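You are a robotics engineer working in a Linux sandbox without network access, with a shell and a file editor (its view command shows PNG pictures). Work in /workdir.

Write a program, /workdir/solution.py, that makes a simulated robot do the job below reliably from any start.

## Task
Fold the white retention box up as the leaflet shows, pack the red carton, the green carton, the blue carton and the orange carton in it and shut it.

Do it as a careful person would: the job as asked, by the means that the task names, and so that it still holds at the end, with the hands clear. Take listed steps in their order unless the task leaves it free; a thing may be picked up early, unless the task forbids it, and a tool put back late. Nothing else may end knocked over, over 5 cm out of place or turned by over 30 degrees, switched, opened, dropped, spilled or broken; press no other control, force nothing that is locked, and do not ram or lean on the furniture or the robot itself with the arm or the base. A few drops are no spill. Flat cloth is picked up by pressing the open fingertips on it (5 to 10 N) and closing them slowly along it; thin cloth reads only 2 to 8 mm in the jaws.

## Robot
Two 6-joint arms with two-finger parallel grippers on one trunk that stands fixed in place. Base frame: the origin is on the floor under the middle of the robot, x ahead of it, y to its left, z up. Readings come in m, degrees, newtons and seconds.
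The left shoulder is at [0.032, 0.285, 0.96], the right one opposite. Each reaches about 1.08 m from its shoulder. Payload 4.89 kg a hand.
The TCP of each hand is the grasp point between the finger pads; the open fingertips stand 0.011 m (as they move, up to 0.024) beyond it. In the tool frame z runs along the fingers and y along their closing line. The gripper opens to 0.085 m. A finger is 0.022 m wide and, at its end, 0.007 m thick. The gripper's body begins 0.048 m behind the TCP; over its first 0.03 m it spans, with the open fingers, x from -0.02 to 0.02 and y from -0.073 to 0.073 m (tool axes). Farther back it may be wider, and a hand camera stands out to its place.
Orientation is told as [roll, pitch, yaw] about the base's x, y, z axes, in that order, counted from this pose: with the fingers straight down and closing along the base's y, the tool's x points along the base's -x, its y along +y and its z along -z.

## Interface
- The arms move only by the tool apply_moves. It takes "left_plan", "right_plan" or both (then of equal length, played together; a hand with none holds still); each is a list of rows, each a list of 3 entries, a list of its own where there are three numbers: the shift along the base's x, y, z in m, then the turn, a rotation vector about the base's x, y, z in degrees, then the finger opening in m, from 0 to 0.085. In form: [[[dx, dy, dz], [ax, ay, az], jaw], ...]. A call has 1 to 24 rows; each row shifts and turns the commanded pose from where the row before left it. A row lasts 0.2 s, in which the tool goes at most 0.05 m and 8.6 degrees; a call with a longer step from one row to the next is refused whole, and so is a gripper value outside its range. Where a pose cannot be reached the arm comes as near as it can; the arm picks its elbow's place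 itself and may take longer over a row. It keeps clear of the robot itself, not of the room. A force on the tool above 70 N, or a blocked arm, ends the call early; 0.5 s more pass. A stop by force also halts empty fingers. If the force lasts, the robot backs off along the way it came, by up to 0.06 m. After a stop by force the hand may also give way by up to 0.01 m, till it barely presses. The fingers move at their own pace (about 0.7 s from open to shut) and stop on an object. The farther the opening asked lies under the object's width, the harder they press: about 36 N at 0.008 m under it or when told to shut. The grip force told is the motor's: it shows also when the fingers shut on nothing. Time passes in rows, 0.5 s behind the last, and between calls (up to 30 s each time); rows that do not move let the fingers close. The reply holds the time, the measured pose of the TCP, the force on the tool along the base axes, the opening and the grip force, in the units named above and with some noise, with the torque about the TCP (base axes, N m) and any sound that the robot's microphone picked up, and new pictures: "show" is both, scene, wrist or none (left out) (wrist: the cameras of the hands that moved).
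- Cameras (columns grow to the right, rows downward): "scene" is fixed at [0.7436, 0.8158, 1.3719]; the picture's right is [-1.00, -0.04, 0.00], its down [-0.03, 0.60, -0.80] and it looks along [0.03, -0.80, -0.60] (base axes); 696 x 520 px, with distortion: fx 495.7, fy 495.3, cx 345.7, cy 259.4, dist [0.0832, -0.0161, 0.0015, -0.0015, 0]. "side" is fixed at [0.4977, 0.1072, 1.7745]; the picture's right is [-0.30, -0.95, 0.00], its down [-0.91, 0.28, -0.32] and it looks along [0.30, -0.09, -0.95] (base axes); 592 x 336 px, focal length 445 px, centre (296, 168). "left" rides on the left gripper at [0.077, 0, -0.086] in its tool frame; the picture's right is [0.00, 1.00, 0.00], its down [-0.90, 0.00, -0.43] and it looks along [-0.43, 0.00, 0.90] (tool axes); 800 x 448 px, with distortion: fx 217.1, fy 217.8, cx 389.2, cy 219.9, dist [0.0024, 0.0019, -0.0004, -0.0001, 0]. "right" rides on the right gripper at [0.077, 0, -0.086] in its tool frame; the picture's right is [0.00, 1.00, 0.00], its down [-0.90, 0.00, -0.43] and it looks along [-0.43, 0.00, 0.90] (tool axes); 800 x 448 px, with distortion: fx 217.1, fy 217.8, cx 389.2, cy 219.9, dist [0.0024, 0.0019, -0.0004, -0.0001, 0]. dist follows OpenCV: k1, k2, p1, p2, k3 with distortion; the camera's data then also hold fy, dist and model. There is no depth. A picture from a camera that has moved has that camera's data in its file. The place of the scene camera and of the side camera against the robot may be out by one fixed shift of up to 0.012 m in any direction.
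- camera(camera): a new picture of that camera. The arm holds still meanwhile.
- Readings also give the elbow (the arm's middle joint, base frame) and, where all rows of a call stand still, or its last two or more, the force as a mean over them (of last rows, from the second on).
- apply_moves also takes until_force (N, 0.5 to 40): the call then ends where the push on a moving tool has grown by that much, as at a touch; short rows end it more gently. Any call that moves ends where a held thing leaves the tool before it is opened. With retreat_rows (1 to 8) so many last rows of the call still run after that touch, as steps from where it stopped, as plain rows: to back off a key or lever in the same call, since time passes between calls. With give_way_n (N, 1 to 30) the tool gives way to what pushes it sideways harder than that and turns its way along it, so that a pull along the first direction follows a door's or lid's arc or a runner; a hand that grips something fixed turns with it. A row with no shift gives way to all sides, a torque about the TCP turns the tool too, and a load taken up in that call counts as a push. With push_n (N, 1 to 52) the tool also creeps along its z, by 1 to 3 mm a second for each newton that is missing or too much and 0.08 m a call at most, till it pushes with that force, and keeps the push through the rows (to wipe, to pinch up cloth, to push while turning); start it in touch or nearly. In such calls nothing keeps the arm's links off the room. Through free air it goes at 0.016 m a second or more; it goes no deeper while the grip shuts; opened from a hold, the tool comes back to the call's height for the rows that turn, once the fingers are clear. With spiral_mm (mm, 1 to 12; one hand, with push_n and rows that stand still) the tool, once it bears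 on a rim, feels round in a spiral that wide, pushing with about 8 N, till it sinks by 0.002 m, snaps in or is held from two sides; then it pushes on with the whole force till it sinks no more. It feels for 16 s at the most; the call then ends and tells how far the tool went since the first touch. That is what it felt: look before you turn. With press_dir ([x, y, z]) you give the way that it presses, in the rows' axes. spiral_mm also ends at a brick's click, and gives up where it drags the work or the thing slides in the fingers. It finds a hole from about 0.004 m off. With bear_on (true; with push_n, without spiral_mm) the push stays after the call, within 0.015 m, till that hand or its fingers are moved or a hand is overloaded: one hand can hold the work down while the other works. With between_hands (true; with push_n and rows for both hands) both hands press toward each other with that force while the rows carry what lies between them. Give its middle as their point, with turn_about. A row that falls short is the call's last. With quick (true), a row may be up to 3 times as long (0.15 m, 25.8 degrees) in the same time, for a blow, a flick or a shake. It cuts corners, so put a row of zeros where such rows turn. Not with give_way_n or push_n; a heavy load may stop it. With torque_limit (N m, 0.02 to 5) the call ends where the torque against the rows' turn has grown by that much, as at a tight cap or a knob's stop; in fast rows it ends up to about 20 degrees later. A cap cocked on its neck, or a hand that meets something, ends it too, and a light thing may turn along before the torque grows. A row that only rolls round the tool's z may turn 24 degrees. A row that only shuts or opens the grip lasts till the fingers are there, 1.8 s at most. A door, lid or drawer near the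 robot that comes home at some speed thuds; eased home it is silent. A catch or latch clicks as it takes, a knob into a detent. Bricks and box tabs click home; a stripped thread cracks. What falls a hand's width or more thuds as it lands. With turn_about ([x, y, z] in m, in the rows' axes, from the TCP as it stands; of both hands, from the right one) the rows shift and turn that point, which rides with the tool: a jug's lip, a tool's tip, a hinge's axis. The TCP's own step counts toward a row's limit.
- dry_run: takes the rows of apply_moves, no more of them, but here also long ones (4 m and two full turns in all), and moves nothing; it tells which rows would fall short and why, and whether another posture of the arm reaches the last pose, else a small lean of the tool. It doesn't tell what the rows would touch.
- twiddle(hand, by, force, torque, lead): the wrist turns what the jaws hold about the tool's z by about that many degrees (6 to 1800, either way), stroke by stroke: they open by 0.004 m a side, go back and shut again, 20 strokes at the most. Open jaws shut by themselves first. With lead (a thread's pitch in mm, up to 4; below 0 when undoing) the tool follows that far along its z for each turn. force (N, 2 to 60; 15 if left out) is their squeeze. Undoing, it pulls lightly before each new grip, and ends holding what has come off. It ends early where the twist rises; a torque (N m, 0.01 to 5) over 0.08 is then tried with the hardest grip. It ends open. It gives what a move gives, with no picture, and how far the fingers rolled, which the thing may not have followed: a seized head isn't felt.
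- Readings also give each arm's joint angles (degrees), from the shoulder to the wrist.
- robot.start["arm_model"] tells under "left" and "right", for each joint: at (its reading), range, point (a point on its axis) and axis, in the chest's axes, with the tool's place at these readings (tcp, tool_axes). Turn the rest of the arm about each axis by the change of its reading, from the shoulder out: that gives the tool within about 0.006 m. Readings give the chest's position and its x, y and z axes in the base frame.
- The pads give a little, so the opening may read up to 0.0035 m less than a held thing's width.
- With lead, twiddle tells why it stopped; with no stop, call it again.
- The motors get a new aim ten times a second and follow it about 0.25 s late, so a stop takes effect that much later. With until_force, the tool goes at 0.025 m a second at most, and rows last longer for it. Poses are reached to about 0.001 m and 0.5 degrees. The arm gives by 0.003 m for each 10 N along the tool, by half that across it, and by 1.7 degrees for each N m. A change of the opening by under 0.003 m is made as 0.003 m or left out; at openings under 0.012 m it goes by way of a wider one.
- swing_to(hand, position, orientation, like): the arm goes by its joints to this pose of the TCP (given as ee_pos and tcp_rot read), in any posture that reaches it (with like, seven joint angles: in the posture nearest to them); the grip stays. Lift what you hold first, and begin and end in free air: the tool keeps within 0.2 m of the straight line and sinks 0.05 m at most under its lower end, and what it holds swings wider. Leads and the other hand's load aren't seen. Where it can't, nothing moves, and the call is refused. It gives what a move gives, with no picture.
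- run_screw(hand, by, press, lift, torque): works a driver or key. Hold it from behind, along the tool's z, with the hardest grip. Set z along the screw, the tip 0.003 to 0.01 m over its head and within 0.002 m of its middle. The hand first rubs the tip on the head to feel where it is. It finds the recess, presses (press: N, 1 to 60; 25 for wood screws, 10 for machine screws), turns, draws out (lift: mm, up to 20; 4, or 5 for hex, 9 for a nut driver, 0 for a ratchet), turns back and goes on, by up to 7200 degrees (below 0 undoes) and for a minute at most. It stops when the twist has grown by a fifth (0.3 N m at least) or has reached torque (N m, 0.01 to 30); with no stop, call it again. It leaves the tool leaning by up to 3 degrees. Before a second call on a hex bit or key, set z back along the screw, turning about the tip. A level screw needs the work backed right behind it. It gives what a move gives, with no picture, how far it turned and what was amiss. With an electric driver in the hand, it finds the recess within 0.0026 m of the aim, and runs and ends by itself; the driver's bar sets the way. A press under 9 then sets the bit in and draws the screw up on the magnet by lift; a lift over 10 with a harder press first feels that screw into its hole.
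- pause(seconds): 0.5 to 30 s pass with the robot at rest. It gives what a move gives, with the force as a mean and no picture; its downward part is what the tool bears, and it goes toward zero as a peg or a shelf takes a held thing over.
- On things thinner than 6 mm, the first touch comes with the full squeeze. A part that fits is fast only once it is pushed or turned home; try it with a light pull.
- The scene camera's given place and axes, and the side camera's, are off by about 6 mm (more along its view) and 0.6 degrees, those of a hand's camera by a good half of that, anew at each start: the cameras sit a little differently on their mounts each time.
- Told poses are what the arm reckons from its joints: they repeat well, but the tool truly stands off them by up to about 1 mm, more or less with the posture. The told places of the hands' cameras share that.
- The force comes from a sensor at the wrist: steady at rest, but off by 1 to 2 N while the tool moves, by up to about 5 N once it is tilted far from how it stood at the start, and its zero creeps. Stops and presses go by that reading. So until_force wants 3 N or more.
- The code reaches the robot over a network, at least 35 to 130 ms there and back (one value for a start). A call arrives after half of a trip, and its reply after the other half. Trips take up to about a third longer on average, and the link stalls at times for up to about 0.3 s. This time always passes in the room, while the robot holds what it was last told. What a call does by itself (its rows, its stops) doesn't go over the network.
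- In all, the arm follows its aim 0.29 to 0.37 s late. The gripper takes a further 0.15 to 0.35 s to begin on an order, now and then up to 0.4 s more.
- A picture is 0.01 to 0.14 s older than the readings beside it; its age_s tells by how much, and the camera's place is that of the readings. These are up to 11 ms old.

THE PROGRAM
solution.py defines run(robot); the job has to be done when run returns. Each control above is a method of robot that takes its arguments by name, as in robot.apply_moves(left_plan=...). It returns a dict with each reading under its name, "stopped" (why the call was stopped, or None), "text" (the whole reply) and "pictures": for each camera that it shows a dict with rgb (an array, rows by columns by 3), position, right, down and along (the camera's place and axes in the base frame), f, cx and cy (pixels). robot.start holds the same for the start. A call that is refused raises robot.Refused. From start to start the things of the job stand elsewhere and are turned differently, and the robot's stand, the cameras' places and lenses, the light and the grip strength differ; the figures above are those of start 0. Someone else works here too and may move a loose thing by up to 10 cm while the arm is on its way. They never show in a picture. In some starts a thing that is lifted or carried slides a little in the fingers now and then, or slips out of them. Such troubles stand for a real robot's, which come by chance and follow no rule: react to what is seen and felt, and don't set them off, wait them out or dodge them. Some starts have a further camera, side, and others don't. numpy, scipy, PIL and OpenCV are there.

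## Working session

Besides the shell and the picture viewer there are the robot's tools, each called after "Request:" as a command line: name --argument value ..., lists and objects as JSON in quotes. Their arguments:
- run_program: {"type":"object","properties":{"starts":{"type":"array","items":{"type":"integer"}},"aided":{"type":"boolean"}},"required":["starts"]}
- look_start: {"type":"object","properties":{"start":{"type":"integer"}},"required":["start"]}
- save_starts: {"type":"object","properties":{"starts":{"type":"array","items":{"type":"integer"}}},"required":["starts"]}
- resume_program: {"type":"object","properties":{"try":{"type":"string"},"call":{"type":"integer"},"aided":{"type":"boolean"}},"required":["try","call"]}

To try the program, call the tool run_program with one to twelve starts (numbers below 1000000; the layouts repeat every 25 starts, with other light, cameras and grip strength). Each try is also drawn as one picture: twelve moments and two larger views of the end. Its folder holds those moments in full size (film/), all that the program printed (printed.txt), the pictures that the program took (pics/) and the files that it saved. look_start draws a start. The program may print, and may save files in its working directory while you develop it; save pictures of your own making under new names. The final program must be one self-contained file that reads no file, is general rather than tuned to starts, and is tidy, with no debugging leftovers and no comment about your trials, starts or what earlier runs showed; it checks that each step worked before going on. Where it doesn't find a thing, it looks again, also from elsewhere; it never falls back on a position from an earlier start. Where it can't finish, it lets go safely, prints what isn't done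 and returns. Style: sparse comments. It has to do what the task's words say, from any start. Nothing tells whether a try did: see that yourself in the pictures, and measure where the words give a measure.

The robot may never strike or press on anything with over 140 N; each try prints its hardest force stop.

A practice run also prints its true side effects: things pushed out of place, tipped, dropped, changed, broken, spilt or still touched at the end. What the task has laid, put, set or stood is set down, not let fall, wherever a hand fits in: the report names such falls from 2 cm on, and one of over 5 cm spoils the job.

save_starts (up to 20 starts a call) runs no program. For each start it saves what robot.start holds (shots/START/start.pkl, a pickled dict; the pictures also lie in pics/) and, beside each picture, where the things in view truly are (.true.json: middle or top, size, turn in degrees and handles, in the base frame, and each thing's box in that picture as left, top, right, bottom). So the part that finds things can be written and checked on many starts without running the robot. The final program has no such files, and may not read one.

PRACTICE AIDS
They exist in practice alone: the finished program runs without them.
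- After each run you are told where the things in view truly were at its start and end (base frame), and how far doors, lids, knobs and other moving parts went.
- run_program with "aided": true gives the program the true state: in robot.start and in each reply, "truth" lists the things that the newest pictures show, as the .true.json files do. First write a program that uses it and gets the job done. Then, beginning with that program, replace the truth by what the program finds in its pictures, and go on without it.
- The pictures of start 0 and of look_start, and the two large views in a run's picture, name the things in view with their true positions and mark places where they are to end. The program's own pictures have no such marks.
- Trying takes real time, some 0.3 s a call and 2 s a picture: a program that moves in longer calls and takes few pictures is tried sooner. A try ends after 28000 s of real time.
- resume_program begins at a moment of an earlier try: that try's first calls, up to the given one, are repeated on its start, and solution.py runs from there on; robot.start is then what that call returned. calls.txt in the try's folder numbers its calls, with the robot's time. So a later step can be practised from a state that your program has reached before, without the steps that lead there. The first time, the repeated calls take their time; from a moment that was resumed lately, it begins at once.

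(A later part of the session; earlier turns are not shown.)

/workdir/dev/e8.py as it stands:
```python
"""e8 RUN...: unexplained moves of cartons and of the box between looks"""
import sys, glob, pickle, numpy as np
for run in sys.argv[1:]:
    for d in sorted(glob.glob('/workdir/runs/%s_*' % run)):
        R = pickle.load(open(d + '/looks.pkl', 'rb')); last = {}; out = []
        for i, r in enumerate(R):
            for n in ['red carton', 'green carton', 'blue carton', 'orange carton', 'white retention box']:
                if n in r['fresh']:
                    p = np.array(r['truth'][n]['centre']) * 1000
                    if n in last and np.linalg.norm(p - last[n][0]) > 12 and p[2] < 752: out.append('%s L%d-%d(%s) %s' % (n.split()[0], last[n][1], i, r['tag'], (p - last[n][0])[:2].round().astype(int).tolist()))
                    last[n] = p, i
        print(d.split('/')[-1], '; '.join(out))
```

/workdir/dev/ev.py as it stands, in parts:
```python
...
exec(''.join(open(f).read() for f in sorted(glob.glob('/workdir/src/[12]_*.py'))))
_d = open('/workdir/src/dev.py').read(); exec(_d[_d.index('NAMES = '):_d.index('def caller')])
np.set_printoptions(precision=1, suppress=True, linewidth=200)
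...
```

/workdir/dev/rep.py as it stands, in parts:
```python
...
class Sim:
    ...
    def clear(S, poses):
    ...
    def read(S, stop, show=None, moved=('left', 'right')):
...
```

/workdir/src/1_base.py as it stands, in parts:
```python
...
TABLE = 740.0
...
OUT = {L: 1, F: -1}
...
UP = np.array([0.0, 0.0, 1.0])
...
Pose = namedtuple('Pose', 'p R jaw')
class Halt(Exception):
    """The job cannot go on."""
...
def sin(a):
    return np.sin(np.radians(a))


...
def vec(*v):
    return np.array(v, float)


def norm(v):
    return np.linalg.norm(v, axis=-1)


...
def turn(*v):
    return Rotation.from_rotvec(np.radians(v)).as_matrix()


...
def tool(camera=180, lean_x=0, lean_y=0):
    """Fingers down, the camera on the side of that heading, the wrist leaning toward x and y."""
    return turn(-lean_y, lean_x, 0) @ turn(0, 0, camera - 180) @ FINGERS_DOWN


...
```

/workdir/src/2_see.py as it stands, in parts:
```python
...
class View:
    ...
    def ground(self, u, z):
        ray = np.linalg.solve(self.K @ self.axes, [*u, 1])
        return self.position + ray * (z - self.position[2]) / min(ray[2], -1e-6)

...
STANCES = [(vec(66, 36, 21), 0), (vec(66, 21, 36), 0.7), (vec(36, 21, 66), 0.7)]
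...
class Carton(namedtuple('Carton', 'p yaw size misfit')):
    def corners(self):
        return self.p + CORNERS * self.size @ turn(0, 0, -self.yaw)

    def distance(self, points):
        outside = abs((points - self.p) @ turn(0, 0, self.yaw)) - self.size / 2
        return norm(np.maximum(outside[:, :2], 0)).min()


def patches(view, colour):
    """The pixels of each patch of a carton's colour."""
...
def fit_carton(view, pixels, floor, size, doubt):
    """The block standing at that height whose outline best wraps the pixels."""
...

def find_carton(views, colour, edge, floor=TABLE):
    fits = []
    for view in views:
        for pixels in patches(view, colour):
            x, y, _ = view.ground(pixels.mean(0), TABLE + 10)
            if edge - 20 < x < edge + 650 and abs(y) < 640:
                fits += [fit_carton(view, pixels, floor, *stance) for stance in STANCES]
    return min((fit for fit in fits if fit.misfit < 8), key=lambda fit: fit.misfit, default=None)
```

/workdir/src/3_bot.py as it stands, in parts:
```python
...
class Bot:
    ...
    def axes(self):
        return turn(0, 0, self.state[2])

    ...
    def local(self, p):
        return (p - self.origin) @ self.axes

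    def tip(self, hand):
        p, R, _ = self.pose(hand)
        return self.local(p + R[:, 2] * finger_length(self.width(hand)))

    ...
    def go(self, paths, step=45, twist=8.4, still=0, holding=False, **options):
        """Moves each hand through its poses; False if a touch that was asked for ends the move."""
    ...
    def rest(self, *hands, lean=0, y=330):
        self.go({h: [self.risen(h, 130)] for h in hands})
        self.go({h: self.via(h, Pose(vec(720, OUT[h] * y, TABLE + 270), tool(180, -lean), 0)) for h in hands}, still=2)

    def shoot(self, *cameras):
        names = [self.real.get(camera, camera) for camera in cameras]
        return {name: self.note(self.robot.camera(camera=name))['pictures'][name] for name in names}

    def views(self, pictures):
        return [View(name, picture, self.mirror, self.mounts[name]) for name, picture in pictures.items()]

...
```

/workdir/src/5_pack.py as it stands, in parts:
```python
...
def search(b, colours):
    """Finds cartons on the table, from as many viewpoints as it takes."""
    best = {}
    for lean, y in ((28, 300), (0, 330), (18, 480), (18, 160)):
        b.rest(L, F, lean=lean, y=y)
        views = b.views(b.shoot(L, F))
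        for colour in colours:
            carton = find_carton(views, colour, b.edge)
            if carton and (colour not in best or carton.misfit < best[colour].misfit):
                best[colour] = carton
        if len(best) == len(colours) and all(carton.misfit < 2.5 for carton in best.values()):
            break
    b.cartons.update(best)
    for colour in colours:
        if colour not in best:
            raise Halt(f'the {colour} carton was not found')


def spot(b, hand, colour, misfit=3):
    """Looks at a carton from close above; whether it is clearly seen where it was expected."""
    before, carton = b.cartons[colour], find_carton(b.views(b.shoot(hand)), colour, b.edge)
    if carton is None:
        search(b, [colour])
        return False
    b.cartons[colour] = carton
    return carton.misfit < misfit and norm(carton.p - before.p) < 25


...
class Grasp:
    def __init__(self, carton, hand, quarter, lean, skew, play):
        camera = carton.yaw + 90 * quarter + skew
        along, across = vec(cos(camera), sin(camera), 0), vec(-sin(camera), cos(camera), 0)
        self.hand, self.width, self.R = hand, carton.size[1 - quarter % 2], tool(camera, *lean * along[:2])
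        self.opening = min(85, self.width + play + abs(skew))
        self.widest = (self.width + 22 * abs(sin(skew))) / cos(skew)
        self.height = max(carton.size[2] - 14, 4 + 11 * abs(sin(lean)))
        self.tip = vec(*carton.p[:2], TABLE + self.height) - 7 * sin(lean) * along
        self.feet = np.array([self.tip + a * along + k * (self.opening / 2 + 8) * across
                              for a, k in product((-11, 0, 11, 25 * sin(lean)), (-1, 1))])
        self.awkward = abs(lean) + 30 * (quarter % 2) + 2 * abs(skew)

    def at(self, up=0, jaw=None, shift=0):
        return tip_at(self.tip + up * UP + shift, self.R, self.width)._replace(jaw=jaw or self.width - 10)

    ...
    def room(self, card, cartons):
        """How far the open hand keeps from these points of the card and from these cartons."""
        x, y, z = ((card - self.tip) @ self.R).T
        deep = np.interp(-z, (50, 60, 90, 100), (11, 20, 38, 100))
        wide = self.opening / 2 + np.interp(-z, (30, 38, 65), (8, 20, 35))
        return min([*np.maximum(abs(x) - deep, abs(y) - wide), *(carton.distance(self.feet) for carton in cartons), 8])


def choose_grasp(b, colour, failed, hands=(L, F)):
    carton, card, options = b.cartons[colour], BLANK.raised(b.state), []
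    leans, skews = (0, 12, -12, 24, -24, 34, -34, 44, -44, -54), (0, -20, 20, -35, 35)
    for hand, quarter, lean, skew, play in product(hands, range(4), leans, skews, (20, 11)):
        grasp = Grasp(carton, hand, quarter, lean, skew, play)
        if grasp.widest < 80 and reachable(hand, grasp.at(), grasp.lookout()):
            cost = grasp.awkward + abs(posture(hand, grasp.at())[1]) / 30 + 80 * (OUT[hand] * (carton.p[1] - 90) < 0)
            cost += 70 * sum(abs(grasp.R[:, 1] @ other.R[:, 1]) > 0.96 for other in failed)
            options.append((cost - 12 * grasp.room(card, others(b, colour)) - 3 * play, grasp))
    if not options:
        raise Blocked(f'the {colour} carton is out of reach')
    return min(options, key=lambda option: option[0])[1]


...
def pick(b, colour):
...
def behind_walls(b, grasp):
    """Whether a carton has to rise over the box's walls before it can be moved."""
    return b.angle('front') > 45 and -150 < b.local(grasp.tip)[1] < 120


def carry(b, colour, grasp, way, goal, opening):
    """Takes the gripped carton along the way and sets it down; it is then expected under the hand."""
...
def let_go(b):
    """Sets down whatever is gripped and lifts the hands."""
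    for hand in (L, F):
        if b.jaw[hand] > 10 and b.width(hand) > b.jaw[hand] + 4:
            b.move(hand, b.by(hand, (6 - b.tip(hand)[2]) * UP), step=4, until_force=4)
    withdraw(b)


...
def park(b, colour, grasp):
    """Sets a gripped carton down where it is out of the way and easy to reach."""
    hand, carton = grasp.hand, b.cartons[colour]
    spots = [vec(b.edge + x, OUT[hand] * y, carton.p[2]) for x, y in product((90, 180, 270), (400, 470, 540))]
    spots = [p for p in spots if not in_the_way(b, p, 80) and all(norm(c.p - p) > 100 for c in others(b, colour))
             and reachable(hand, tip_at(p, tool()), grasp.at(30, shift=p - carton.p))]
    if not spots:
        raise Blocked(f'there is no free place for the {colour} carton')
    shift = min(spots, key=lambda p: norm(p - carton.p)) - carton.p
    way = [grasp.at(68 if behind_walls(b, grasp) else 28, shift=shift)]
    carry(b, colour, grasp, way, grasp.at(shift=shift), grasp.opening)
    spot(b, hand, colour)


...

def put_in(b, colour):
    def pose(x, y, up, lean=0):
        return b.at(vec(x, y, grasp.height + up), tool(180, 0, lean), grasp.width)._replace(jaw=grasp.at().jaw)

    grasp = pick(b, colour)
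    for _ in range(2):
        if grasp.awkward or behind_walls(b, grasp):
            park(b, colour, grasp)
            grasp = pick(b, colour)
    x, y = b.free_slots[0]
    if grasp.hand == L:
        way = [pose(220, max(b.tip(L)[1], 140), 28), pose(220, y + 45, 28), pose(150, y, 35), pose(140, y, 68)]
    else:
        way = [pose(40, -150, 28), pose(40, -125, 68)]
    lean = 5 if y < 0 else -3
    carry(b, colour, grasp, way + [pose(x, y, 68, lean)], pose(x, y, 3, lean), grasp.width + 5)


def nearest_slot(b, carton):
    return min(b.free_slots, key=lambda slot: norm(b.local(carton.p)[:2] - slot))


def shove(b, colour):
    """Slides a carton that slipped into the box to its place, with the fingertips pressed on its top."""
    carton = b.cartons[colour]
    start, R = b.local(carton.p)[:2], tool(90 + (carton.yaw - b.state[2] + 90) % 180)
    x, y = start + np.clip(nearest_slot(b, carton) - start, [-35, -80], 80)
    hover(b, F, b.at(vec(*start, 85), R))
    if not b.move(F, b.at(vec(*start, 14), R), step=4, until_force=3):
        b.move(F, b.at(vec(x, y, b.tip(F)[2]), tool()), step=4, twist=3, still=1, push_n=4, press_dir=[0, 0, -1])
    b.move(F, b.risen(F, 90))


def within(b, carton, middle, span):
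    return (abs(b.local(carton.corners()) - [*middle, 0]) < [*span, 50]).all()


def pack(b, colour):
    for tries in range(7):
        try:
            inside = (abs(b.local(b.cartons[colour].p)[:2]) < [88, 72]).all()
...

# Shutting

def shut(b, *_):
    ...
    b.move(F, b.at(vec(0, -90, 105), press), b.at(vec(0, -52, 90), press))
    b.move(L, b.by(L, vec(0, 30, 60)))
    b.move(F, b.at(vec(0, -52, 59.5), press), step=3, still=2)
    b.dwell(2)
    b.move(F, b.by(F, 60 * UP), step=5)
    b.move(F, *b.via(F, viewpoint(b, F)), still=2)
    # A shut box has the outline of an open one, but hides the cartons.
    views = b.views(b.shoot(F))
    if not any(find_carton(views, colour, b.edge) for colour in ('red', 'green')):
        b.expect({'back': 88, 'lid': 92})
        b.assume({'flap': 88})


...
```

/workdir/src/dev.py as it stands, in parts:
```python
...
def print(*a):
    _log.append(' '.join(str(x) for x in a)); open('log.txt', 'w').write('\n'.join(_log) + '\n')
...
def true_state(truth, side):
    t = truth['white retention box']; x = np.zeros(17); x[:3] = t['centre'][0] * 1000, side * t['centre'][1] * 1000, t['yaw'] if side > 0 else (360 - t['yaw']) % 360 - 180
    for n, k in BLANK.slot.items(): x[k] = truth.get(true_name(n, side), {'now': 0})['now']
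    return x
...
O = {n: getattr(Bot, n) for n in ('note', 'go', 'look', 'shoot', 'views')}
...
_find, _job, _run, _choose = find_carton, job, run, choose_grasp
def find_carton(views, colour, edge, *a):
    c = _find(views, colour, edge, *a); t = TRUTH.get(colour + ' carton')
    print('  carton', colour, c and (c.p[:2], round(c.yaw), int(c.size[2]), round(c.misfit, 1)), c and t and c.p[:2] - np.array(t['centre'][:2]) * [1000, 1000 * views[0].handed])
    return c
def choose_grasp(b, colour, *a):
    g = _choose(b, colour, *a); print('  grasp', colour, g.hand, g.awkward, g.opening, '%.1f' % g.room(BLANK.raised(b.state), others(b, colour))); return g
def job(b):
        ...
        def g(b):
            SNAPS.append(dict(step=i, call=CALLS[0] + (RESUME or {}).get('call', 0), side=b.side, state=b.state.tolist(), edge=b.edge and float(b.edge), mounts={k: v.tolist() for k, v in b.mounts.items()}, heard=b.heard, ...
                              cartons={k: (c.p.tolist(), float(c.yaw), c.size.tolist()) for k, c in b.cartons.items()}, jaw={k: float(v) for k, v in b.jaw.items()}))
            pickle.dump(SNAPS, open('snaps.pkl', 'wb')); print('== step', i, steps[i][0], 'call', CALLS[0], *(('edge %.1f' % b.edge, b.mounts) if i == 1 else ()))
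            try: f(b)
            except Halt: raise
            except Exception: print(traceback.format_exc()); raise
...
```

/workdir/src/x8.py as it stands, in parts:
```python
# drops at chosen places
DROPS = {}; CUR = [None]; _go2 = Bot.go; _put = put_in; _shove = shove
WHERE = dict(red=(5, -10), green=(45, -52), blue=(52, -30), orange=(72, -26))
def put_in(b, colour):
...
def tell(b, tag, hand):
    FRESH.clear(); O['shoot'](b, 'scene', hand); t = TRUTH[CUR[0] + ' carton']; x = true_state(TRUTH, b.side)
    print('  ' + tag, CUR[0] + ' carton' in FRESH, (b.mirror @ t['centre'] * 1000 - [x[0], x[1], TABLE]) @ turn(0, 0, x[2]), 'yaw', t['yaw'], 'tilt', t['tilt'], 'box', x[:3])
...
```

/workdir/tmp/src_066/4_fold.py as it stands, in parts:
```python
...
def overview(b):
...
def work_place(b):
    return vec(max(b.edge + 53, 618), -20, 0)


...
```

Request:
resume_program --try "066_start245" --call 349 --aided true

```text
start 245: the program ran to its end; ended at 1289 s after 404 calls; force stops 0; side effects: ret red was dropped, not set down; ret green was dropped, not set down; red carton was let fall 6 cm into its place; green carton was let fall 5 cm into its place; blue carton was let fall 3 cm into its place; picture: runs/067_start245/film.png
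truly, at the start (base frame, m): white retention box middle [0.829, -0.016, 0.741], turned 174.0 degrees; red carton middle [0.919, 0.239, 0.75], turned -1.0 degrees; white retention box inside top [0.829, -0.018, 0.743], turned 174.0 degrees; green carton middle [0.819, 0.257, 0.75], turned 126.0 degrees; blue carton middle [0.933, -0.418, 0.75], turned -15.0 degrees; orange carton middle [1.027, -0.302, 0.75], turned 112.0 degrees; white retention box right lid wing middle [0.701, -0.208, 0.741], turned to 0.0 degrees (shut 90.0, open 0.0); white retention box right back ear middle [0.701, -0.105, 0.741], turned to 0.0 degrees (shut 90.0, open 0.0); white retention box lid flap middle [0.798, -0.309, 0.741], turned to 0.0 degrees (shut 90.0, open 0.0); white retention box lid middle [0.808, -0.216, 0.741], turned to 0.0 degrees (shut 90.0, open 0.0)
truly, at the end (base frame, m): white retention box middle [0.682, 0.024, 0.741], turned -179.0 degrees; red carton middle [0.67, 0.034, 0.753], turned -2.0 degrees; white retention box inside top [0.682, 0.022, 0.743], turned -179.0 degrees; green carton middle [0.723, 0.069, 0.753], turned 179.0 degrees; blue carton middle [0.709, 0.045, 0.774], turned -14.0 degrees; orange carton middle [0.705, -0.004, 0.753], turned -179.0 degrees; white retention box wall top middle [0.681, 0.098, 0.794], turned to 94.4 degrees (shut 90.0, open 0.0); white retention box front wall middle [0.681, 0.101, 0.768], turned to 89.5 degrees (shut 90.0, open 0.0); white retention box left front ear middle [0.743, 0.098, 0.767], turned to 89.6 degrees (shut 90.0, open 0.0); white retention box lid flap middle [0.681, 0.089, 0.773], turned to 87.5 degrees (shut 90.0, open 0.0); white retention box inner wall middle [0.681, 0.094, 0.768], turned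 to 84.8 degrees (shut 90.0, open 0.0); white retention box right front ear middle [0.62, 0.097, 0.767], turned to 89.6 degrees (shut 90.0, open 0.0); white retention box back wall middle [0.683, -0.054, 0.768], turned to 87.6 degrees (shut 90.0, open 0.0); white retention box left back ear middle [0.745, -0.049, 0.767], turned to 89.5 degrees (shut 90.0, open 0.0); white retention box lid middle [0.682, 0.017, 0.795], turned to 92.2 degrees (shut 90.0, open 0.0); white retention box right back ear middle [0.622, -0.05, 0.767], turned to 89.5 degrees (shut 90.0, open 0.0)
truly, parts that move: white retention box right lid wing turns from 90 (shut) to 0 (open) degrees: 0 at the start, 0 to 164.3 on the way, 94.1 at the end; white retention box right back ear turns from 90 (shut) to 0 (open) degrees: 0 at the start, -70.7 to 153.1 on the way, 89.5 at the end; white retention box lid flap turns from 90 (shut) to 0 (open) degrees: 0 at the start, 0 to 111.4 on the way, 87.5 at the end; white retention box lid turns from 90 (shut) to 0 (open) degrees: 0 at the start, -1.9 to 92.2 on the way, 92.2 at the end; white retention box left lid wing turns from 90 (shut) to 0 (open) degrees: 0 at the start, 0 to 163.3 on the way, 93.5 at the end; white retention box inner wall turns from 90 (shut) to 0 (open) degrees: -0 at the start, -0 to 108.8 on the way, 84.8 at the end; white retention box right front ear turns from 90 (shut) to 0 (open) degrees: -0 at the start, -70.8 to 145.8 on the way, 89.6 at the end; white retention box back wall turns from 90 (shut) to 0 (open) degrees: -0 at the start, -1.1 to 90.5 on the way, 87.6 at the end
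```

```bash
cd /workdir; grep '==\|LANDED\|SHOVED\|shove\|!!\|Stopped\|Error' runs/067*/log.txt | sed 's/  */ /g; s/\[ /[/g'
```

```text
== step 10 pack the red carton call 0
 LANDED True [3.1 -7.9 13. ] yaw -1.0 tilt 0 box [632. -18. -1.]
 . shove 28 r tip [3.3 -8.2 22.8] F [0.6 -0.5 1.1] w 0.0
 . shove 29 r tip [36.9 -25.6 22.7] F [-2.5 -0.7 5.4] w 0.0
 SHOVED True [4. -8. 13.] yaw -1.0 tilt 0 box [642. -21. 0.]
 . shove 43 r tip [5. -7.8 22.8] F [0. -0.9 0. ] w 0.0
 . shove 44 r tip [37.6 -25.6 22.7] F [-1.1 -0.1 2.9] w 0.0
 SHOVED True [5. -8. 13.] yaw -1.0 tilt 0 box [651. -24. 0.]
 . shove 58 r tip [6.2 -7. 22.7] F [0. -0.7 0.7] w 0.0
 . shove 59 r tip [37.6 -26.4 22.7] F [-2.1 -0.6 5.5] w 0.0
 SHOVED True [6. -8. 13.] yaw -1.0 tilt 0 box [658. -27. 0.]
 . shove 73 r tip [6. -8.1 22.7] F [0.2 -0.9 1.2] w 0.0
 . shove 74 r tip [38.5 -26.2 22.8] F [-1.7 0.7 2.5] w 0.0
 SHOVED True [6. -8. 13.] yaw -1.0 tilt 0 box [667. -30. 0.]
== step 11 pack the green carton call 84
 LANDED True [45. -49. 13.] yaw 179.0 tilt 0 box [667. -30. 0.]
 . shove 112 r tip [43.8 -44.8 22.5] F [-0.2 -1.4 0.6] w 0.0
 . shove 113 r tip [37.5 27.4 23.6] F [0. -2.8 4.8] w 0.0
 SHOVED True [45. -50. 13.] yaw 180.0 tilt 0 box [668. -18. 0.]
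 . shove 127 r tip [44.3 -43.1 22.7] F [0.3 -1.3 0.7] w 0.0
 . shove 128 r tip [38.5 27.1 22.4] F [-0.5 -3.9 4.9] w 0.0
 SHOVED True [46. -50. 13.] yaw -180.0 tilt 0 box [668. -2. 0.]
 . shove 142 r tip [43.9 -42.5 22.7] F [0.1 -1.4 0.6] w 0.0
 . shove 143 r tip [37.6 26.5 22.7] F [-0.1 -3.2 4.2] w 0.0
 SHOVED True [45.8 -48.2 13. ] yaw -179.0 tilt 0 box [669. 12. -1.]
 . shove 157 r tip [43.9 -42.1 22.7] F [0.1 -1.2 1.2] w 0.0
 . shove 158 r tip [37.6 28.8 22.7] F [0.9 -2.6 2.5] w 0.0
 SHOVED True [45.8 -48.2 13. ] yaw -179.0 tilt 0 box [670. 25. -1.]
== step 12 pack the blue carton call 168
 LANDED True [52.5 -28.1 34. ] yaw 1.0 tilt 0 box [670. 25. -1.]
 . shove 196 r tip [58. -42.9 43.4] F [1.1 -1.5 0.6] w 0.0
 . shove 197 r tip [22.1 -26.6 43.6] F [1.7 -2.5 3.9] w 0.0
 SHOVED True [49.5 -26.4 34. ] yaw 3.0 tilt 0 box [650. 37. -3.]
 . shove 211 r tip [54.3 -41.2 43.6] F [0.3 -1.7 0.5] w 0.0
 . shove 212 r tip [18.1 -26.6 43.3] F [2.3 -2.5 3.5] w 0.0
 SHOVED True [46.3 -24.1 34. ] yaw 4.0 tilt 0 box [633. 48. -5.]
 . shove 226 r tip [50.1 -37.6 43.6] F [0.7 -1.7 0.2] w 0.0
 . shove 227 r tip [15. -26.5 43.3] F [2.9 -2. 4.5] w 0.0
 SHOVED True [41.6 -22.8 34. ] yaw 6.0 tilt 0 box [618. 57. -6.]
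 . shove 241 r tip [44.8 -35.9 43.5] F [1.5 -0.5 1.6] w 0.0
 . shove 242 r tip [11.2 -26.5 43.1] F [2.3 -2.5 5.3] w 0.0
 SHOVED True [36.3 -21.2 34. ] yaw 7.0 tilt 0 box [606. 65. -8.]
== step 13 pack the orange carton call 252
 LANDED True [68.5 -20.7 61. ] yaw -173.0 tilt 10 box [606. 65. -8.]
 . shove 297 r tip [81.2 -54. 53.1] F [0.8 -0.7 1.1] w 0.0
 . shove 298 r tip [45.4 24.6 43.3] F [2.7 -2.1 2. ] w 0.0
 SHOVED True [42.7 41.3 23. ] yaw -161.0 tilt 42 box [593. 91. -8.]
 . shove 312 r tip [43.1 39.4 40.8] F [0.6 -1. -0.1] w 0.0
 . shove 313 r tip [8.4 28.1 37.1] F [1.9 -0.4 2.2] w 0.0
 SHOVED True [29.2 32.8 22. ] yaw -166.0 tilt 37 box [582. 86. -7.]
 . shove 327 r tip [28.9 29.4 39.2] F [0.7 -0.6 0.4] w 0.0
 . shove 328 r tip [-6.8 27.4 27.2] F [0.7 -0.8 0.7] w 0.0
 SHOVED True [24.9 27.2 13. ] yaw -172.0 tilt 0 box [582. 86. -7.]
 . shove 342 r tip [24.2 26.7 22.6] F [1.2 -0.9 1.3] w 0.0
 . shove 343 r tip [-9.9 28.3 22.6] F [2.7 -1.9 3.2] w 0.0
 SHOVED True [22.2 27.5 13. ] yaw -174.0 tilt 0 box [565. 89. -6.]
== step 14 shut the lid call 353
== step 15 push the box away from the table's edge call 392
== step 16 end call 404
```

```bash
cd /workdir; python - <<'E'
def sub(f, a, b):
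    s = open(f).read(); assert s.count(a) == 1, (f, a, s.count(a)); open(f, 'w').write(s.replace(a, b))
f = 'src/2_see.py'
s = open(f).read(); a = s.index("def find_carton(")
open(f, 'w').write(s[:a] + '''def find_carton(b, views, colour):
    fits = []
    for view in views:
        for pixels in patches(view, colour):
            p = view.ground(pixels.mean(0), TABLE + 12)
            if b.edge - 20 < p[0] < b.edge + 650 and abs(p[1]) < 640:
                floor = TABLE + 3 * (abs(b.local(p)[:2]) < [90, 75]).all()
                fits += [fit_carton(view, pixels, floor, *stance) for stance in STANCES]
    return min((fit for fit in fits if fit.misfit < 8), key=lambda fit: fit.misfit, default=None)


''')
sub(f, """        outside = abs((points - self.p) @ turn(0, 0, self.yaw)) - self.size / 2
        return norm(np.maximum(outside[:, :2], 0)).min()
""", """        return (abs((points - self.p) @ turn(0, 0, self.yaw)) - self.size / 2)[:, :2].max(1).min()
""")
f = 'src/5_pack.py'; s = open(f).read()
a = s.index("def put_in(b, colour):"); z = s.index("# Shutting")
s = s[:a] + '''def put_in(b, colour):
    def pose(x, y, up, lean=0):
        return b.at(vec(x, y, grasp.height + up), tool(180, 0, lean), grasp.width)._replace(jaw=grasp.at().jaw)

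    grasp = pick(b, colour)
    for _ in range(2):
        if grasp.awkward:
            park(b, colour, grasp)
            grasp = pick(b, colour)
    x, y = b.free_slots[0]
    if behind_walls(b, grasp):
        way = []
    elif grasp.hand == L:
        way = [pose(220, max(b.tip(L)[1], 140), 28), pose(220, y + 45, 28), pose(150, y, 35), pose(140, y, 68)]
    else:
        way = [pose(40, -150, 28), pose(40, -125, 68)]
    lean = 5 if y < 0 else -3
    carry(b, colour, grasp, way + [pose(x, y, 68, lean)], pose(x, y, 3, lean), grasp.width + 5)


def in_box(b, carton):
    """Whether a carton lies in the box, clear of where the wings and the flap come down."""
    return (abs(b.local(carton.corners()) - [0, 6, 0]) < [84, 68, 50]).all()


def pack(b, colour):
    """A carton that slipped in is taken up again and set down properly, if there is room for the fingers."""
    for tries in range(6):
        set_down = True
        try:
            put_in(b, colour)
        except Blocked:
            set_down = False
            let_go(b)
        b.rest(L, F)
        carton = find_carton(b, overview(b), colour)
        if carton:
            b.cartons[colour] = carton
            if in_box(b, carton) and (set_down or tries > 1):
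                b.free_slots.remove(min(b.free_slots, key=lambda slot: norm(b.local(carton.p)[:2] - slot)))
                return
    raise Halt(f'the {colour} carton did not get into the box')


''' + s[z:]
open(f, 'w').write(s)
sub(f, "find_carton(views, colour, b.edge)\n            if carton and", "find_carton(b, views, colour)\n            if carton and")
sub(f, "find_carton(b.views(b.shoot(hand)), colour, b.edge)", "find_carton(b, b.views(b.shoot(hand)), colour)")
sub(f, "find_carton(views, colour, b.edge) for", "find_carton(b, views, colour) for")
sub(f, "lean, skew, play):\n        camera", "lean, skew, play, depth):\n        camera")
sub(f, """        self.height = max(carton.size[2] - 14, 4 + 11 * abs(sin(lean)))
        self.tip = vec(*carton.p[:2], TABLE + self.height) - 7 * sin(lean) * along
""", """        self.height = max(carton.size[2] - depth, 4 + 11 * abs(sin(lean)))
        self.tip = carton.p + (self.height - carton.size[2] / 2) * UP - 7 * sin(lean) * along
""")
sub(f, "np.interp(-z, (30, 38, 65), (8, 20, 35))", "np.interp(-z, (39, 41, 65), (9, 20, 35))")
sub(f, """    for hand, quarter, lean, skew, play in product(hands, range(4), leans, skews, (20, 11)):
        grasp = Grasp(carton, hand, quarter, lean, skew, play)
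""", """    for hand, quarter, lean, skew, (play, depth) in product(hands, range(4), leans, skews, ((20, 14), (11, 14), (8, 8))):
        grasp = Grasp(carton, hand, quarter, lean, skew, play, depth)
""")
sub(f, """    leans, skews = (0, 12, -12, 24, -24, 34, -34, 44, -44, -54), (0, -20, 20, -35, 35)
    for hand, quarter, lean, skew, (play, depth) in product(hands, range(4), leans, skews, ((20, 14), (11, 14), (8, 8))):
""", """    leans, skews = (0, 12, -12, 24, -24, 34, -34, 44, -44, -54), (0, -20, 20, -35, 35)
    fits = (20, 14), (11, 14), (8, 8)
    for hand, quarter, lean, skew, (play, depth) in product(hands, range(4), leans, skews, fits):
""")
sub(f, """    spots = [vec(b.edge + x, OUT[hand] * y, carton.p[2]) for x, y in product((90, 180, 270), (400, 470, 540))]
""", """    spots = [vec(b.edge + x, OUT[hand] * y, TABLE + carton.size[2] / 2)
             for x, y in product((90, 180, 270), (400, 470, 540))]
""")
f = 'src/dev.py'
sub(f, "def find_carton(views, colour, edge, *a):\n    c = _find(views, colour, edge, *a)", "def find_carton(b, views, colour):\n    c = _find(b, views, colour)")
sub(f, "g.awkward, g.opening,", "g.awkward, g.opening, round(g.height),")
f = 'src/x8.py'; s = open(f).read()
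s = s.replace("; _shove = shove", "").replace("def shove(b, colour):\n    _shove(b, colour); tell(b, 'SHOVED', F)\n", "").replace("WHERE = dict(red=(5, -10), green=(45, -52), blue=(52, -30), orange=(72, -26))", "WHERE = dict(red=(30, -45), green=(54, 20), blue=(-10, -22), orange=(38, -42))")
open(f, 'w').write(s)
E
src/build dev exp=x8 resume=066_start245:10; python -c "import solution"
```

```text
/workdir/runs/066_start245 call 349
```

Request:
resume_program --try "066_start245" --call 349 --aided true

```text
start 245: the program ran to its end; ended at 1188 s after 332 calls; force stops 0; side effects: ret green was dropped, not set down; ret orange was dropped, not set down; green carton was let fall 6 cm into its place; orange carton was let fall 5 cm into its place; picture: runs/068_start245/film.png
truly, at the start (base frame, m): white retention box middle [0.829, -0.016, 0.741], turned 174.0 degrees; red carton middle [0.919, 0.239, 0.75], turned -1.0 degrees; white retention box inside top [0.829, -0.018, 0.743], turned 174.0 degrees; green carton middle [0.819, 0.257, 0.75], turned 126.0 degrees; blue carton middle [0.933, -0.418, 0.75], turned -15.0 degrees; orange carton middle [1.027, -0.302, 0.75], turned 112.0 degrees; white retention box right lid wing middle [0.701, -0.208, 0.741], turned to 0.0 degrees (shut 90.0, open 0.0); white retention box right back ear middle [0.701, -0.105, 0.741], turned to 0.0 degrees (shut 90.0, open 0.0); white retention box lid flap middle [0.798, -0.309, 0.741], turned to 0.0 degrees (shut 90.0, open 0.0); white retention box lid middle [0.808, -0.216, 0.741], turned to 0.0 degrees (shut 90.0, open 0.0)
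truly, at the end (base frame, m): white retention box middle [0.682, 0.023, 0.741], turned -180.0 degrees; red carton middle [0.643, -0.007, 0.753], turned -1.0 degrees; white retention box inside top [0.682, 0.021, 0.743], turned -180.0 degrees; green carton middle [0.718, -0.005, 0.753], turned 180.0 degrees; blue carton middle [0.643, 0.049, 0.753], turned 0.0 degrees; orange carton middle [0.718, 0.048, 0.753], turned 180.0 degrees; white retention box wall top middle [0.682, 0.096, 0.794], turned to 94.5 degrees (shut 90.0, open 0.0); white retention box front wall middle [0.682, 0.1, 0.768], turned to 89.5 degrees (shut 90.0, open 0.0); white retention box lid flap middle [0.682, 0.088, 0.773], turned to 87.6 degrees (shut 90.0, open 0.0); white retention box inner wall middle [0.682, 0.093, 0.768], turned to 84.7 degrees (shut 90.0, open 0.0); white retention box back wall middle [0.682, -0.055, 0.768], turned to 87.6 degrees (shut 90.0, open 0.0); white retention box lid middle [0.682, 0.016, 0.795], turned to 92.0 degrees (shut 90.0, open 0.0); white retention box right back ear middle [0.62, -0.051, 0.767], turned to 89.5 degrees (shut 90.0, open 0.0); white retention box left side middle [0.773, 0.023, 0.768], turned to 90.7 degrees (shut 90.0, open 0.0); white retention box right lid wing middle [0.596, 0.019, 0.775], turned to 94.3 degrees (shut 90.0, open 0.0); white retention box right side middle [0.591, 0.023, 0.768], turned to 91.2 degrees (shut 90.0, open 0.0)
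truly, parts that move: white retention box right lid wing turns from 90 (shut) to 0 (open) degrees: 0 at the start, 0 to 94.5 on the way, 94.3 at the end; white retention box right back ear turns from 90 (shut) to 0 (open) degrees: 0 at the start, 0 to 90 on the way, 89.5 at the end; white retention box lid flap turns from 90 (shut) to 0 (open) degrees: 0 at the start, 0 to 111.1 on the way, 87.6 at the end; white retention box lid turns from 90 (shut) to 0 (open) degrees: 0 at the start, -0.2 to 92 on the way, 92 at the end; white retention box wall top turns from 90 (shut) to 0 (open) degrees: 94.6 at the start, 94.5 to 94.6 on the way, 94.5 at the end; white retention box front wall turns from 90 (shut) to 0 (open) degrees: 89.5 at the start, 89.5 to 90 on the way, 89.5 at the end; white retention box inner wall turns from 90 (shut) to 0 (open) degrees: 84.7 at the start, 84.7 to 84.7 on the way, 84.7 at the end; white retention box right front ear turns from 90 (shut) to 0 (open) degrees: 89.6 at the start, 89.6 to 89.6 on the way, 89.6 at the end
```

```bash
cd /workdir; cat > dropshow <<'E'
#!/bin/bash
sed -n '/== step 10 /,/== step 14 /p' /workdir/runs/$1*/log.txt | grep '==\|LANDED\|grasp\|pick\|!!\|Stopped\|Error\|^L' | sed 's/  */ /g; s/\[ /[/g; s/ F \[.*\] w/ w/; s/ sup.*//' | awk '/== step/{on=0; print} /LANDED|slipped/{on=1} on && !/== step/' | awk '/grasp/{g=$0; next} /pick/{split($0,a,"]"); n=split(a[1],c," "); if (c[n]+0 > 60) next; printf "%s :", g; g=""} {print}'
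E
chmod +x dropshow; ./dropshow 068
```

```text
== step 10 pack the red carton call 0
 LANDED True [29.8 -44.5 13. ] yaw 1.0 tilt 0 box [632. -18. -1.]
L1 pack t=706 [632.2 -19.1 -0.6]
 grasp red right 30 85 22 8.0 : . pick 36 r tip [29.4 -44. 31.6] w 85.1
 : . pick 37 r tip [29.5 -44. 22.9] w 56.3
 : . pick 38 r tip [29.5 -44. 32. ] w 85.1
 grasp red right 30 85 22 8.0 : . pick 46 r tip [29.9 -44. 31.7] w 85.1
 : . pick 47 r tip [29. -44.7 23.4] w 56.3
 : . pick 48 r tip [29. -44.9 31.3] w 85.1
 grasp red right 94 85 13 5.8 : . pick 56 r tip [29.7 -44.8 23. ] w 85.1
 : . pick 57 r tip [30.8 -45.6 18.5] w 71.2
 grasp red right 0 56.0 7 8.0 : . pick 72 r tip [36.6 -383.5 9.8] w 56.3
 : . pick 73 r tip [36. -382.6 6.8] w 34.4
L8 pack t=802 [632. -21. -0.4]
== step 11 pack the green carton call 86
 LANDED True [54. 21. 13.] yaw 179.0 tilt 0 box [631. -20. 0.]
L10 pack t=837 [632.1 -21. -0.4]
 grasp green right 24 56.0 8 8.0 : . pick 117 r tip [58.1 21.2 13.9] w 56.3
 : . pick 118 r tip [58.8 22. 11.6] w 34.4
 grasp green right 0 56.0 7 8.0 : . pick 133 r tip [33.2 -379.2 9.9] w 56.0
 : . pick 134 r tip [32.6 -378.5 7.7] w 34.4
L14 pack t=895 [632. -21.2 -0.4]
== step 12 pack the blue carton call 147
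 LANDED True [-10. -25. 13.] yaw 4.0 tilt 0 box [631. -20. 0.]
L16 pack t=931 [632. -21.2 -0.4]
 grasp blue right 30 85 7 8.0 : . pick 179 r tip [-9.9 -22.8 16.9] w 85.1
 : . pick 180 r tip [-10.9 -23.7 10. ] w 64.3
 grasp blue right 0 56.0 7 8.0 : . pick 195 r tip [34.2 -379.2 10.8] w 56.3
 : . pick 196 r tip [34.3 -379.2 7.7] w 35.2
L20 pack t=990 [631.8 -20.9 -0.4]
== step 13 pack the orange carton call 209
 LANDED True [39. -46. 13.] yaw 180.0 tilt 0 box [631. -20. 0.]
L24 pack t=1053 [632.2 -21.1 -0.4]
 grasp orange right 30 74.0 13 -0.3 : . pick 262 r tip [39. -45.2 20.8] w 73.9
 : . pick 263 r tip [40. -44.8 17. ] w 64.8
 grasp orange right 0 56.0 7 8.0 : . pick 278 r tip [34.6 -379.2 10.1] w 56.3
 : . pick 279 r tip [34.6 -379.3 6.8] w 35.2
L29 pack t=1120 [633.5 -21.5 0.1]
== step 14 shut the lid call 292
```

```bash
cd /workdir; python dev/e8.py 065 2>&1 | cut -c1-200 | head -30; for s in 065_start206 065_start208 066_start243; do echo $s; sed -n '/== step 0 /,/== step 1 /p' runs/$s/log.txt | grep '^L\|slide\|!!\|calibrated' | sed 's/  */ /g; s/\[ /[/g' | cut -c1-110; done
```

```text
065_start200 green L6-7(spot) [-94, 145]; white L8-9(attempt) [-107, 26]; white L10-11(attempt) [-30, -18]; white L12-13(attempt) [18, -1]; white L14-15(attempt) [-17, 1]; white L46-47(attempt) [48, -
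065_start203 orange L5-6(spot) [-28, -108]; blue L7-8(spot) [-42, -39]; blue L9-10(spot) [-161, -116]; green L11-12(spot) [10, 181]; white L13-14(attempt) [-140, 34]; white L15-16(attempt) [-14, 9]; w
065_start206 red L6-7(spot) [-15, 204]; blue L8-9(spot) [199, -177]; white L10-11(attempt) [-128, -15]; white L12-13(attempt) [-34, 1]; white L19-20(attempt) [-12, -1]; white L49-50(attempt) [46, 0]
065_start208 blue L5-6(spot) [16, -138]; red L7-8(spot) [-19, 157]; white L9-10(attempt) [-104, 43]; white L11-12(attempt) [-34, 17]; white L13-14(attempt) [-12, 10]; white L15-16(attempt) [22, -1]; w
065_start211 red L5-6(spot) [71, 127]; white L7-8(attempt) [-145, 85]; white L9-10(attempt) [-10, -7]; white L11-12(attempt) [18, -1]; white L13-14(attempt) [-17, 1]; white L45-46(attempt) [49, -1]
065_start213 blue L5-6(spot) [-80, 10]; blue L7-8(spot) [-18, -32]; orange L9-10(spot) [-54, -157]; white L11-12(attempt) [-182, 17]; white L13-14(attempt) [18, 1]; white L15-16(attempt) [-21, 0]; whi
065_start216 blue L5-6(spot) [-3, -34]; orange L7-8(spot) [-137, -238]; red L9-10(spot) [-54, 262]; white L11-12(attempt) [-98, 10]; white L13-14(attempt) [-11, 8]; white L24-25(attempt) [-12, -2]; wh
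065_start217 red L6-7(spot) [33, 155]; white L8-9(attempt) [-132, 14]; white L19-20(attempt) [-13, -1]; green L36-37(spot) [-125, 82]; orange L42-43(spot) [-107, -7]; white L47-48(attempt) [52, 2]
065_start219 orange L6-7(spot) [-83, -67]; green L8-9(spot) [-173, 120]; white L10-11(attempt) [-79, 58]; white L12-13(attempt) [-49, 17]; white L14-15(attempt) [18, -1]; white L16-17(attempt) [-17, 1
065_start221 red L5-6(spot) [1, 92]; green L7-8(spot) [-107, 174]; white L9-10(attempt) [-83, 156]; white L11-12(attempt) [-56, 44]; white L13-14(attempt) [26, -2]; white L15-16(attempt) [-27, 0]; ora
065_start222 orange L5-6(spot) [-9, -109]; red L7-8(spot) [-42, 125]; white L9-10(attempt) [-137, 10]; white L13-14(attempt) [-14, -4]; white L45-46(attempt) [46, 1]
065_start224 blue L5-6(spot) [7, -81]; white L7-8(attempt) [-64, 41]; white L9-10(attempt) [-22, 7]; white L11-12(attempt) [18, 1]; white L13-14(attempt) [-17, -1]; red L34-35(spot) [-138, 201]; blue 
065_start206
 calibrated True cpu 1 edge 570.8 far sup 0.96 error [-0.3 -0.2 -0.2] {'left': array([-4.4, -2.1, -0.4, 0.2, -
L10 slide_flat t=82 [796.1 -30.2 -21.2] sup 0.96 cpu 0 err [0.1 -0.2 -0.2]
 . slide_flat 63 r tip [111.1 -152.3 -1.8] F [-0.8 0.8 1. ] w 0.0
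 . slide_flat 64 l tip [-139.6 148.7 -0.7] F [0.5 0.2 0.2] w 0.0
L11 attempt t=100 [667.8 -14.4 -10.8] sup 0.95 cpu 4 err [-0.2 0.6 0.2]
L12 slide_flat t=106 [667.9 -14.6 -10.8] sup 0.96 cpu 0 err [-0.1 0.4 0.2]
 . slide_flat 78 r tip [111.5 -151.4 -1.6] F [-0.5 1.1 0.6] w 0.0
 . slide_flat 79 l tip [-139.6 148.7 -0.6] F [0. 0.4 0.4] w 0.0
L13 attempt t=121 [634.2 -15.9 -4.9] sup 0.94 cpu 0 err [0.2 0.1 0.1]
L14 slide_flat t=123 [634.4 -16.1 -4.9] sup 0.96 cpu 0 err [0.4 -0.1 0.1]
 . slide_flat 93 r tip [111.5 -151.7 -1.5] F [-0.4 1.1 0.4] w 0.0
 . slide_flat 94 l tip [-139.3 148.7 -3.9] F [0.1 0.3 0.1] w 0.0
L15 attempt t=139 [622.8 -19.9 -0.9] sup 0.94 cpu 0 err [-0.2 0.1 0.1]
065_start208
 calibrated True cpu 1 edge 620.3 far sup 0.94 error [-0.2 0.7 -0.1] {'left': array([-0.5, 4.6, 2.6, -0.2, 0.1
L9 slide_flat t=72 [825.1 -88.7 37.9] sup 0.94 cpu 0 err [0.1 1.3 -0.1]
 . slide_flat 58 r tip [-111.7 -151.8 -1.4] F [-0.6 -0.7 1.2] w 0.0
 . slide_flat 59 l tip [139.6 149.1 -0.9] F [0.2 -0.1 1.4] w 0.0
L10 attempt t=92 [720.8 -46.6 17. ] sup 0.96 cpu 4 err [-0.2 0.4 -0. ]
L11 slide_flat t=98 [720.8 -46.6 17.1] sup 0.95 cpu 0 err [-0.2 0.4 0.1]
 . slide_flat 74 r tip [-112.1 -151.4 -1.1] F [-0. -0.8 1. ] w 0.0
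 . slide_flat 75 l tip [139.7 148.8 -0.9] F [-0.4 -0.1 1.7] w 0.0
L12 attempt t=114 [687. -29.5 5.8] sup 0.96 cpu 0 err [-0. 0.5 -0.2]
L13 slide_flat t=116 [687.1 -29.6 5.9] sup 0.95 cpu 0 err [0.1 0.4 -0.1]
 . slide_flat 89 r tip [-111.5 -151.3 -3.9] F [0.6 -1. -0.1] w 0.0
 . slide_flat 90 l tip [139.8 148.4 -1. ] F [-0. -0.2 1.3] w 0.0
L14 attempt t=131 [675. -19.4 0.8] sup 0.96 cpu 0 err [-0. 0.6 -0.2]
066_start243
 calibrated True cpu 1 edge 620.9 far sup 0.95 error [0.7 -1.9 -0.2] {'left': array([-0.6, -0. , 2.7, 0.1, -0.
L9 slide_flat t=72 [816.5 -73.6 29.8] sup 0.95 cpu 0 err [1.5 -1.6 -0.2]
L10 attempt t=88 [718.6 -41.5 13.2] sup 0.95 cpu 5 err [0.6 -1.5 0.2]
L11 slide_flat t=95 [718.8 -41.3 13.2] sup 0.96 cpu 0 err [0.8 -1.3 0.2]
L12 attempt t=110 [687. -30.6 5.3] sup 0.96 cpu 0 err [1. -1.6 0.3]
L13 slide_flat t=113 [687.1 -30.6 5.3] sup 0.96 cpu 0 err [1.1 -1.6 0.3]
L14 attempt t=127 [671. -23. -0.2] sup 0.97 cpu 0 err [1. -1. -0.2]
```

```bash
cd /workdir; cat > src/x9.py <<'E'
def slide(b, hands, slack=0):
    grips = {h: (b.local(b.pose(h).p), b.axes.T @ b.pose(h).R) for h in hands}
    def tell():
        FRESH.clear(); O['shoot'](b, 'scene'); x = true_state(TRUTH, b.side); keep = b.state.copy(); b.state[:3] = x[:3]
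        print('  SL', keep[:3], x[:3], *[(h[0], b.tip(h), b.axes.T @ b.mirror @ b.reading[b.real[h] + '_contact_force']) for h in hands]); b.state = keep
    tell()
    for place in np.linspace(b.state[:3], work_place(b) - [slack, 0, 0], 7)[1:]:
        b.state[:3] = place
        b.go({h: [Pose(b.origin + b.axes @ p, b.axes @ R, b.jaw[h])] for h, (p, R) in grips.items()}, step=14, twist=3, still=1); tell()
E
src/build dev exp=x9 stop=1
```

```text
(no output)
```

Request:
run_program --starts '[208,206]' --aided true

```text
start 208: the program ran to its end; ended at 120 s after 106 calls; force stops 0; side effects: none; picture: runs/069_start208/film.png
truly, at the start (base frame, m): white retention box middle [0.825, -0.09, 0.741], turned 38.0 degrees; red carton middle [0.819, 0.244, 0.75], turned 157.0 degrees; white retention box inside top [0.824, -0.088, 0.743], turned 38.0 degrees; green carton middle [0.952, 0.235, 0.75], turned -61.0 degrees; blue carton middle [0.695, -0.262, 0.75], turned -41.0 degrees; orange carton middle [0.928, -0.357, 0.75], turned 129.0 degrees; white retention box lid flap middle [0.644, 0.143, 0.741], turned to 0.0 degrees (shut 90.0, open 0.0); white retention box left lid wing middle [0.615, 0.006, 0.741], turned to 0.0 degrees (shut 90.0, open 0.0); white retention box lid middle [0.701, 0.069, 0.741], turned to -0.0 degrees (shut 90.0, open 0.0); white retention box right lid wing middle [0.784, 0.138, 0.741], turned to 0.0 degrees (shut 90.0, open 0.0); white retention box left side middle [0.732, -0.162, 0.741], turned to 0.0 degrees (shut 90.0, open 0.0); white retention box left back ear middle [0.669, -0.081, 0.741], turned to 0.0 degrees (shut 90.0, open 0.0); white retention box back wall middle [0.761,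 -0.008, 0.741], turned to -0.0 degrees (shut 90.0, open 0.0); white retention box left front ear middle [0.795, -0.243, 0.741], turned to -0.0 degrees (shut 90.0, open 0.0)
truly, at the end (base frame, m): white retention box middle [0.671, -0.021, 0.742], turned 0.0 degrees; red carton middle [0.801, 0.401, 0.75], turned 158.0 degrees; white retention box inside top [0.671, -0.019, 0.743], turned 0.0 degrees; green carton middle [0.952, 0.235, 0.75], turned -61.0 degrees; blue carton middle [0.711, -0.4, 0.75], turned -40.0 degrees; orange carton middle [0.928, -0.357, 0.75], turned 129.0 degrees; white retention box front wall middle [0.671, -0.124, 0.742], turned to -0.0 degrees (shut 90.0, open 0.0); white retention box wall top middle [0.67, -0.154, 0.741], turned to 0.0 degrees (shut 90.0, open 0.0); white retention box lid middle [0.673, 0.18, 0.742], turned to -0.0 degrees (shut 90.0, open 0.0); white retention box inner wall middle [0.67, -0.184, 0.742], turned to 0.0 degrees (shut 90.0, open 0.0); white retention box back wall middle [0.672, 0.082, 0.742], turned to 0.0 degrees (shut 90.0, open 0.0); white retention box right lid wing middle [0.78, 0.183, 0.742], turned to -0.0 degrees (shut 90.0, open 0.0); white retention box right front ear middle [0.789, -0.124, 0.742], turned to -0.0 degrees (shut 90.0, open 0.0); white retention box right back ear middle [0.79, 0.081, 0.742], turned to 0.0 degrees (shut 90.0, open 0.0); white retention box lid flap middle [0.674, 0.274, 0.742], turned to -0.0 degrees (shut 90.0, open 0.0); white retention box left lid wing middle [0.566, 0.185, 0.741], turned to -0.0 degrees (shut 90.0, open 0.0)
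truly, parts that move: white retention box lid flap turns from 90 (shut) to 0 (open) degrees: 0 at the start, 0 to 0 on the way, -0 at the end; white retention box left lid wing turns from 90 (shut) to 0 (open) degrees: 0 at the start, 0 to 0 on the way, -0 at the end; white retention box lid turns from 90 (shut) to 0 (open) degrees: -0 at the start, -0 to 0.1 on the way, -0 at the end; white retention box right lid wing turns from 90 (shut) to 0 (open) degrees: 0 at the start, -0.1 to 0 on the way, -0 at the end; white retention box left side turns from 90 (shut) to 0 (open) degrees: 0 at the start, -0.1 to 0 on the way, -0.1 at the end; white retention box left back ear turns from 90 (shut) to 0 (open) degrees: 0 at the start, 0 to 0 on the way, 0 at the end; white retention box back wall turns from 90 (shut) to 0 (open) degrees: -0 at the start, -0 to -0 on the way, 0 at the end; white retention box left front ear turns from 90 (shut) to 0 (open) degrees: -0 at the start, -3.2 to -0 on the way, -1.5 at the end

start 206: the program ran to its end; ended at 132 s after 111 calls; force stops 0; side effects: none; picture: runs/069_start206/film.png
truly, at the start (base frame, m): white retention box middle [0.796, 0.03, 0.741], turned -159.0 degrees; red carton middle [0.676, 0.266, 0.75], turned -36.0 degrees; white retention box inside top [0.797, 0.029, 0.743], turned -159.0 degrees; green carton middle [0.737, 0.39, 0.75], turned -2.0 degrees; blue carton middle [0.642, -0.224, 0.75], turned -94.0 degrees; orange carton middle [0.723, -0.426, 0.75], turned -131.0 degrees; white retention box right lid wing middle [0.77, -0.199, 0.741], turned to 0.0 degrees (shut 90.0, open 0.0); white retention box right back ear middle [0.723, -0.108, 0.741], turned to 0.0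 degrees (shut 90.0, open 0.0); white retention box inner wall middle [0.737, 0.182, 0.741], turned to -0.0 degrees (shut 90.0, open 0.0); white retention box wall top middle [0.748, 0.154, 0.741], turned to -0.0 degrees (shut 90.0, open 0.0); white retention box front wall middle [0.759, 0.126, 0.741], turned to -0.0 degrees (shut 90.0, open 0.0); white retention box lid middle [0.869, -0.157, 0.741], turned to 0.0 degrees (shut 90.0, open 0.0); white retention box right side middle [0.686, -0.013, 0.741], turned to 0.0 degrees (shut 90.0, open 0.0); white retention box right front ear middle [0.649, 0.083, 0.741], turned to -0.0 degrees (shut 90.0, open 0.0); white retention box left front ear middle [0.869, 0.169, 0.741], turned to -0.0 degrees (shut 90.0, open 0.0); white retention box lid flap middle [0.903, -0.244, 0.741], turned to 0.0 degrees (shut 90.0, open 0.0)
truly, at the end (base frame, m): white retention box middle [0.623, 0.02, 0.742], turned -179.0 degrees; red carton middle [0.66, 0.471, 0.75], turned -37.0 degrees; white retention box inside top [0.623, 0.019, 0.743], turned -179.0 degrees; green carton middle [0.737, 0.39, 0.75], turned -2.0 degrees; blue carton middle [0.84, -0.401, 0.75], turned -94.0 degrees; orange carton middle [0.723, -0.426, 0.75], turned -131.0 degrees; white retention box front wall middle [0.621, 0.124, 0.742], turned to -0.1 degrees (shut 90.0, open 0.0); white retention box wall top middle [0.621, 0.154, 0.741], turned to 0.0 degrees (shut 90.0, open 0.0); white retention box lid middle [0.627, -0.181, 0.741], turned to 0.0 degrees (shut 90.0, open 0.0); white retention box inner wall middle [0.62, 0.183, 0.742], turned to 0.1 degrees (shut 90.0, open 0.0); white retention box back wall middle [0.625, -0.083, 0.741], turned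 to 0.0 degrees (shut 90.0, open 0.0); white retention box left front ear middle [0.739, 0.125, 0.742], turned to -0.0 degrees (shut 90.0, open 0.0); white retention box left lid wing middle [0.734, -0.182, 0.742], turned to 0.0 degrees (shut 90.0, open 0.0); white retention box left back ear middle [0.743, -0.08, 0.742], turned to 0.0 degrees (shut 90.0, open 0.0); white retention box lid flap middle [0.629, -0.274, 0.742], turned to 0.0 degrees (shut 90.0, open 0.0); white retention box right lid wing middle [0.52, -0.186, 0.742], turned to 0.0 degrees (shut 90.0, open 0.0)
truly, parts that move: white retention box right lid wing turns from 90 (shut) to 0 (open) degrees: 0 at the start, 0 to 0 on the way, 0 at the end; white retention box right back ear turns from 90 (shut) to 0 (open) degrees: 0 at the start, -3.9 to 0.4 on the way, -1.2 at the end; white retention box inner wall turns from 90 (shut) to 0 (open) degrees: -0 at the start, -0 to 0.1 on the way, 0.1 at the end; white retention box wall top turns from 90 (shut) to 0 (open) degrees: -0 at the start, -0 to -0 on the way, 0 at the end; white retention box front wall turns from 90 (shut) to 0 (open) degrees: -0 at the start, -0.1 to 0.1 on the way, -0.1 at the end; white retention box lid turns from 90 (shut) to 0 (open) degrees: 0 at the start, 0 to 0.3 on the way, 0 at the end; white retention box right side turns from 90 (shut) to 0 (open) degrees: 0 at the start, -5.7 to 0 on the way, -1.1 at the end; white retention box right front ear turns from 90 (shut) to 0 (open) degrees: -0 at the start, -0 to -0 on the way, -0 at the end
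```

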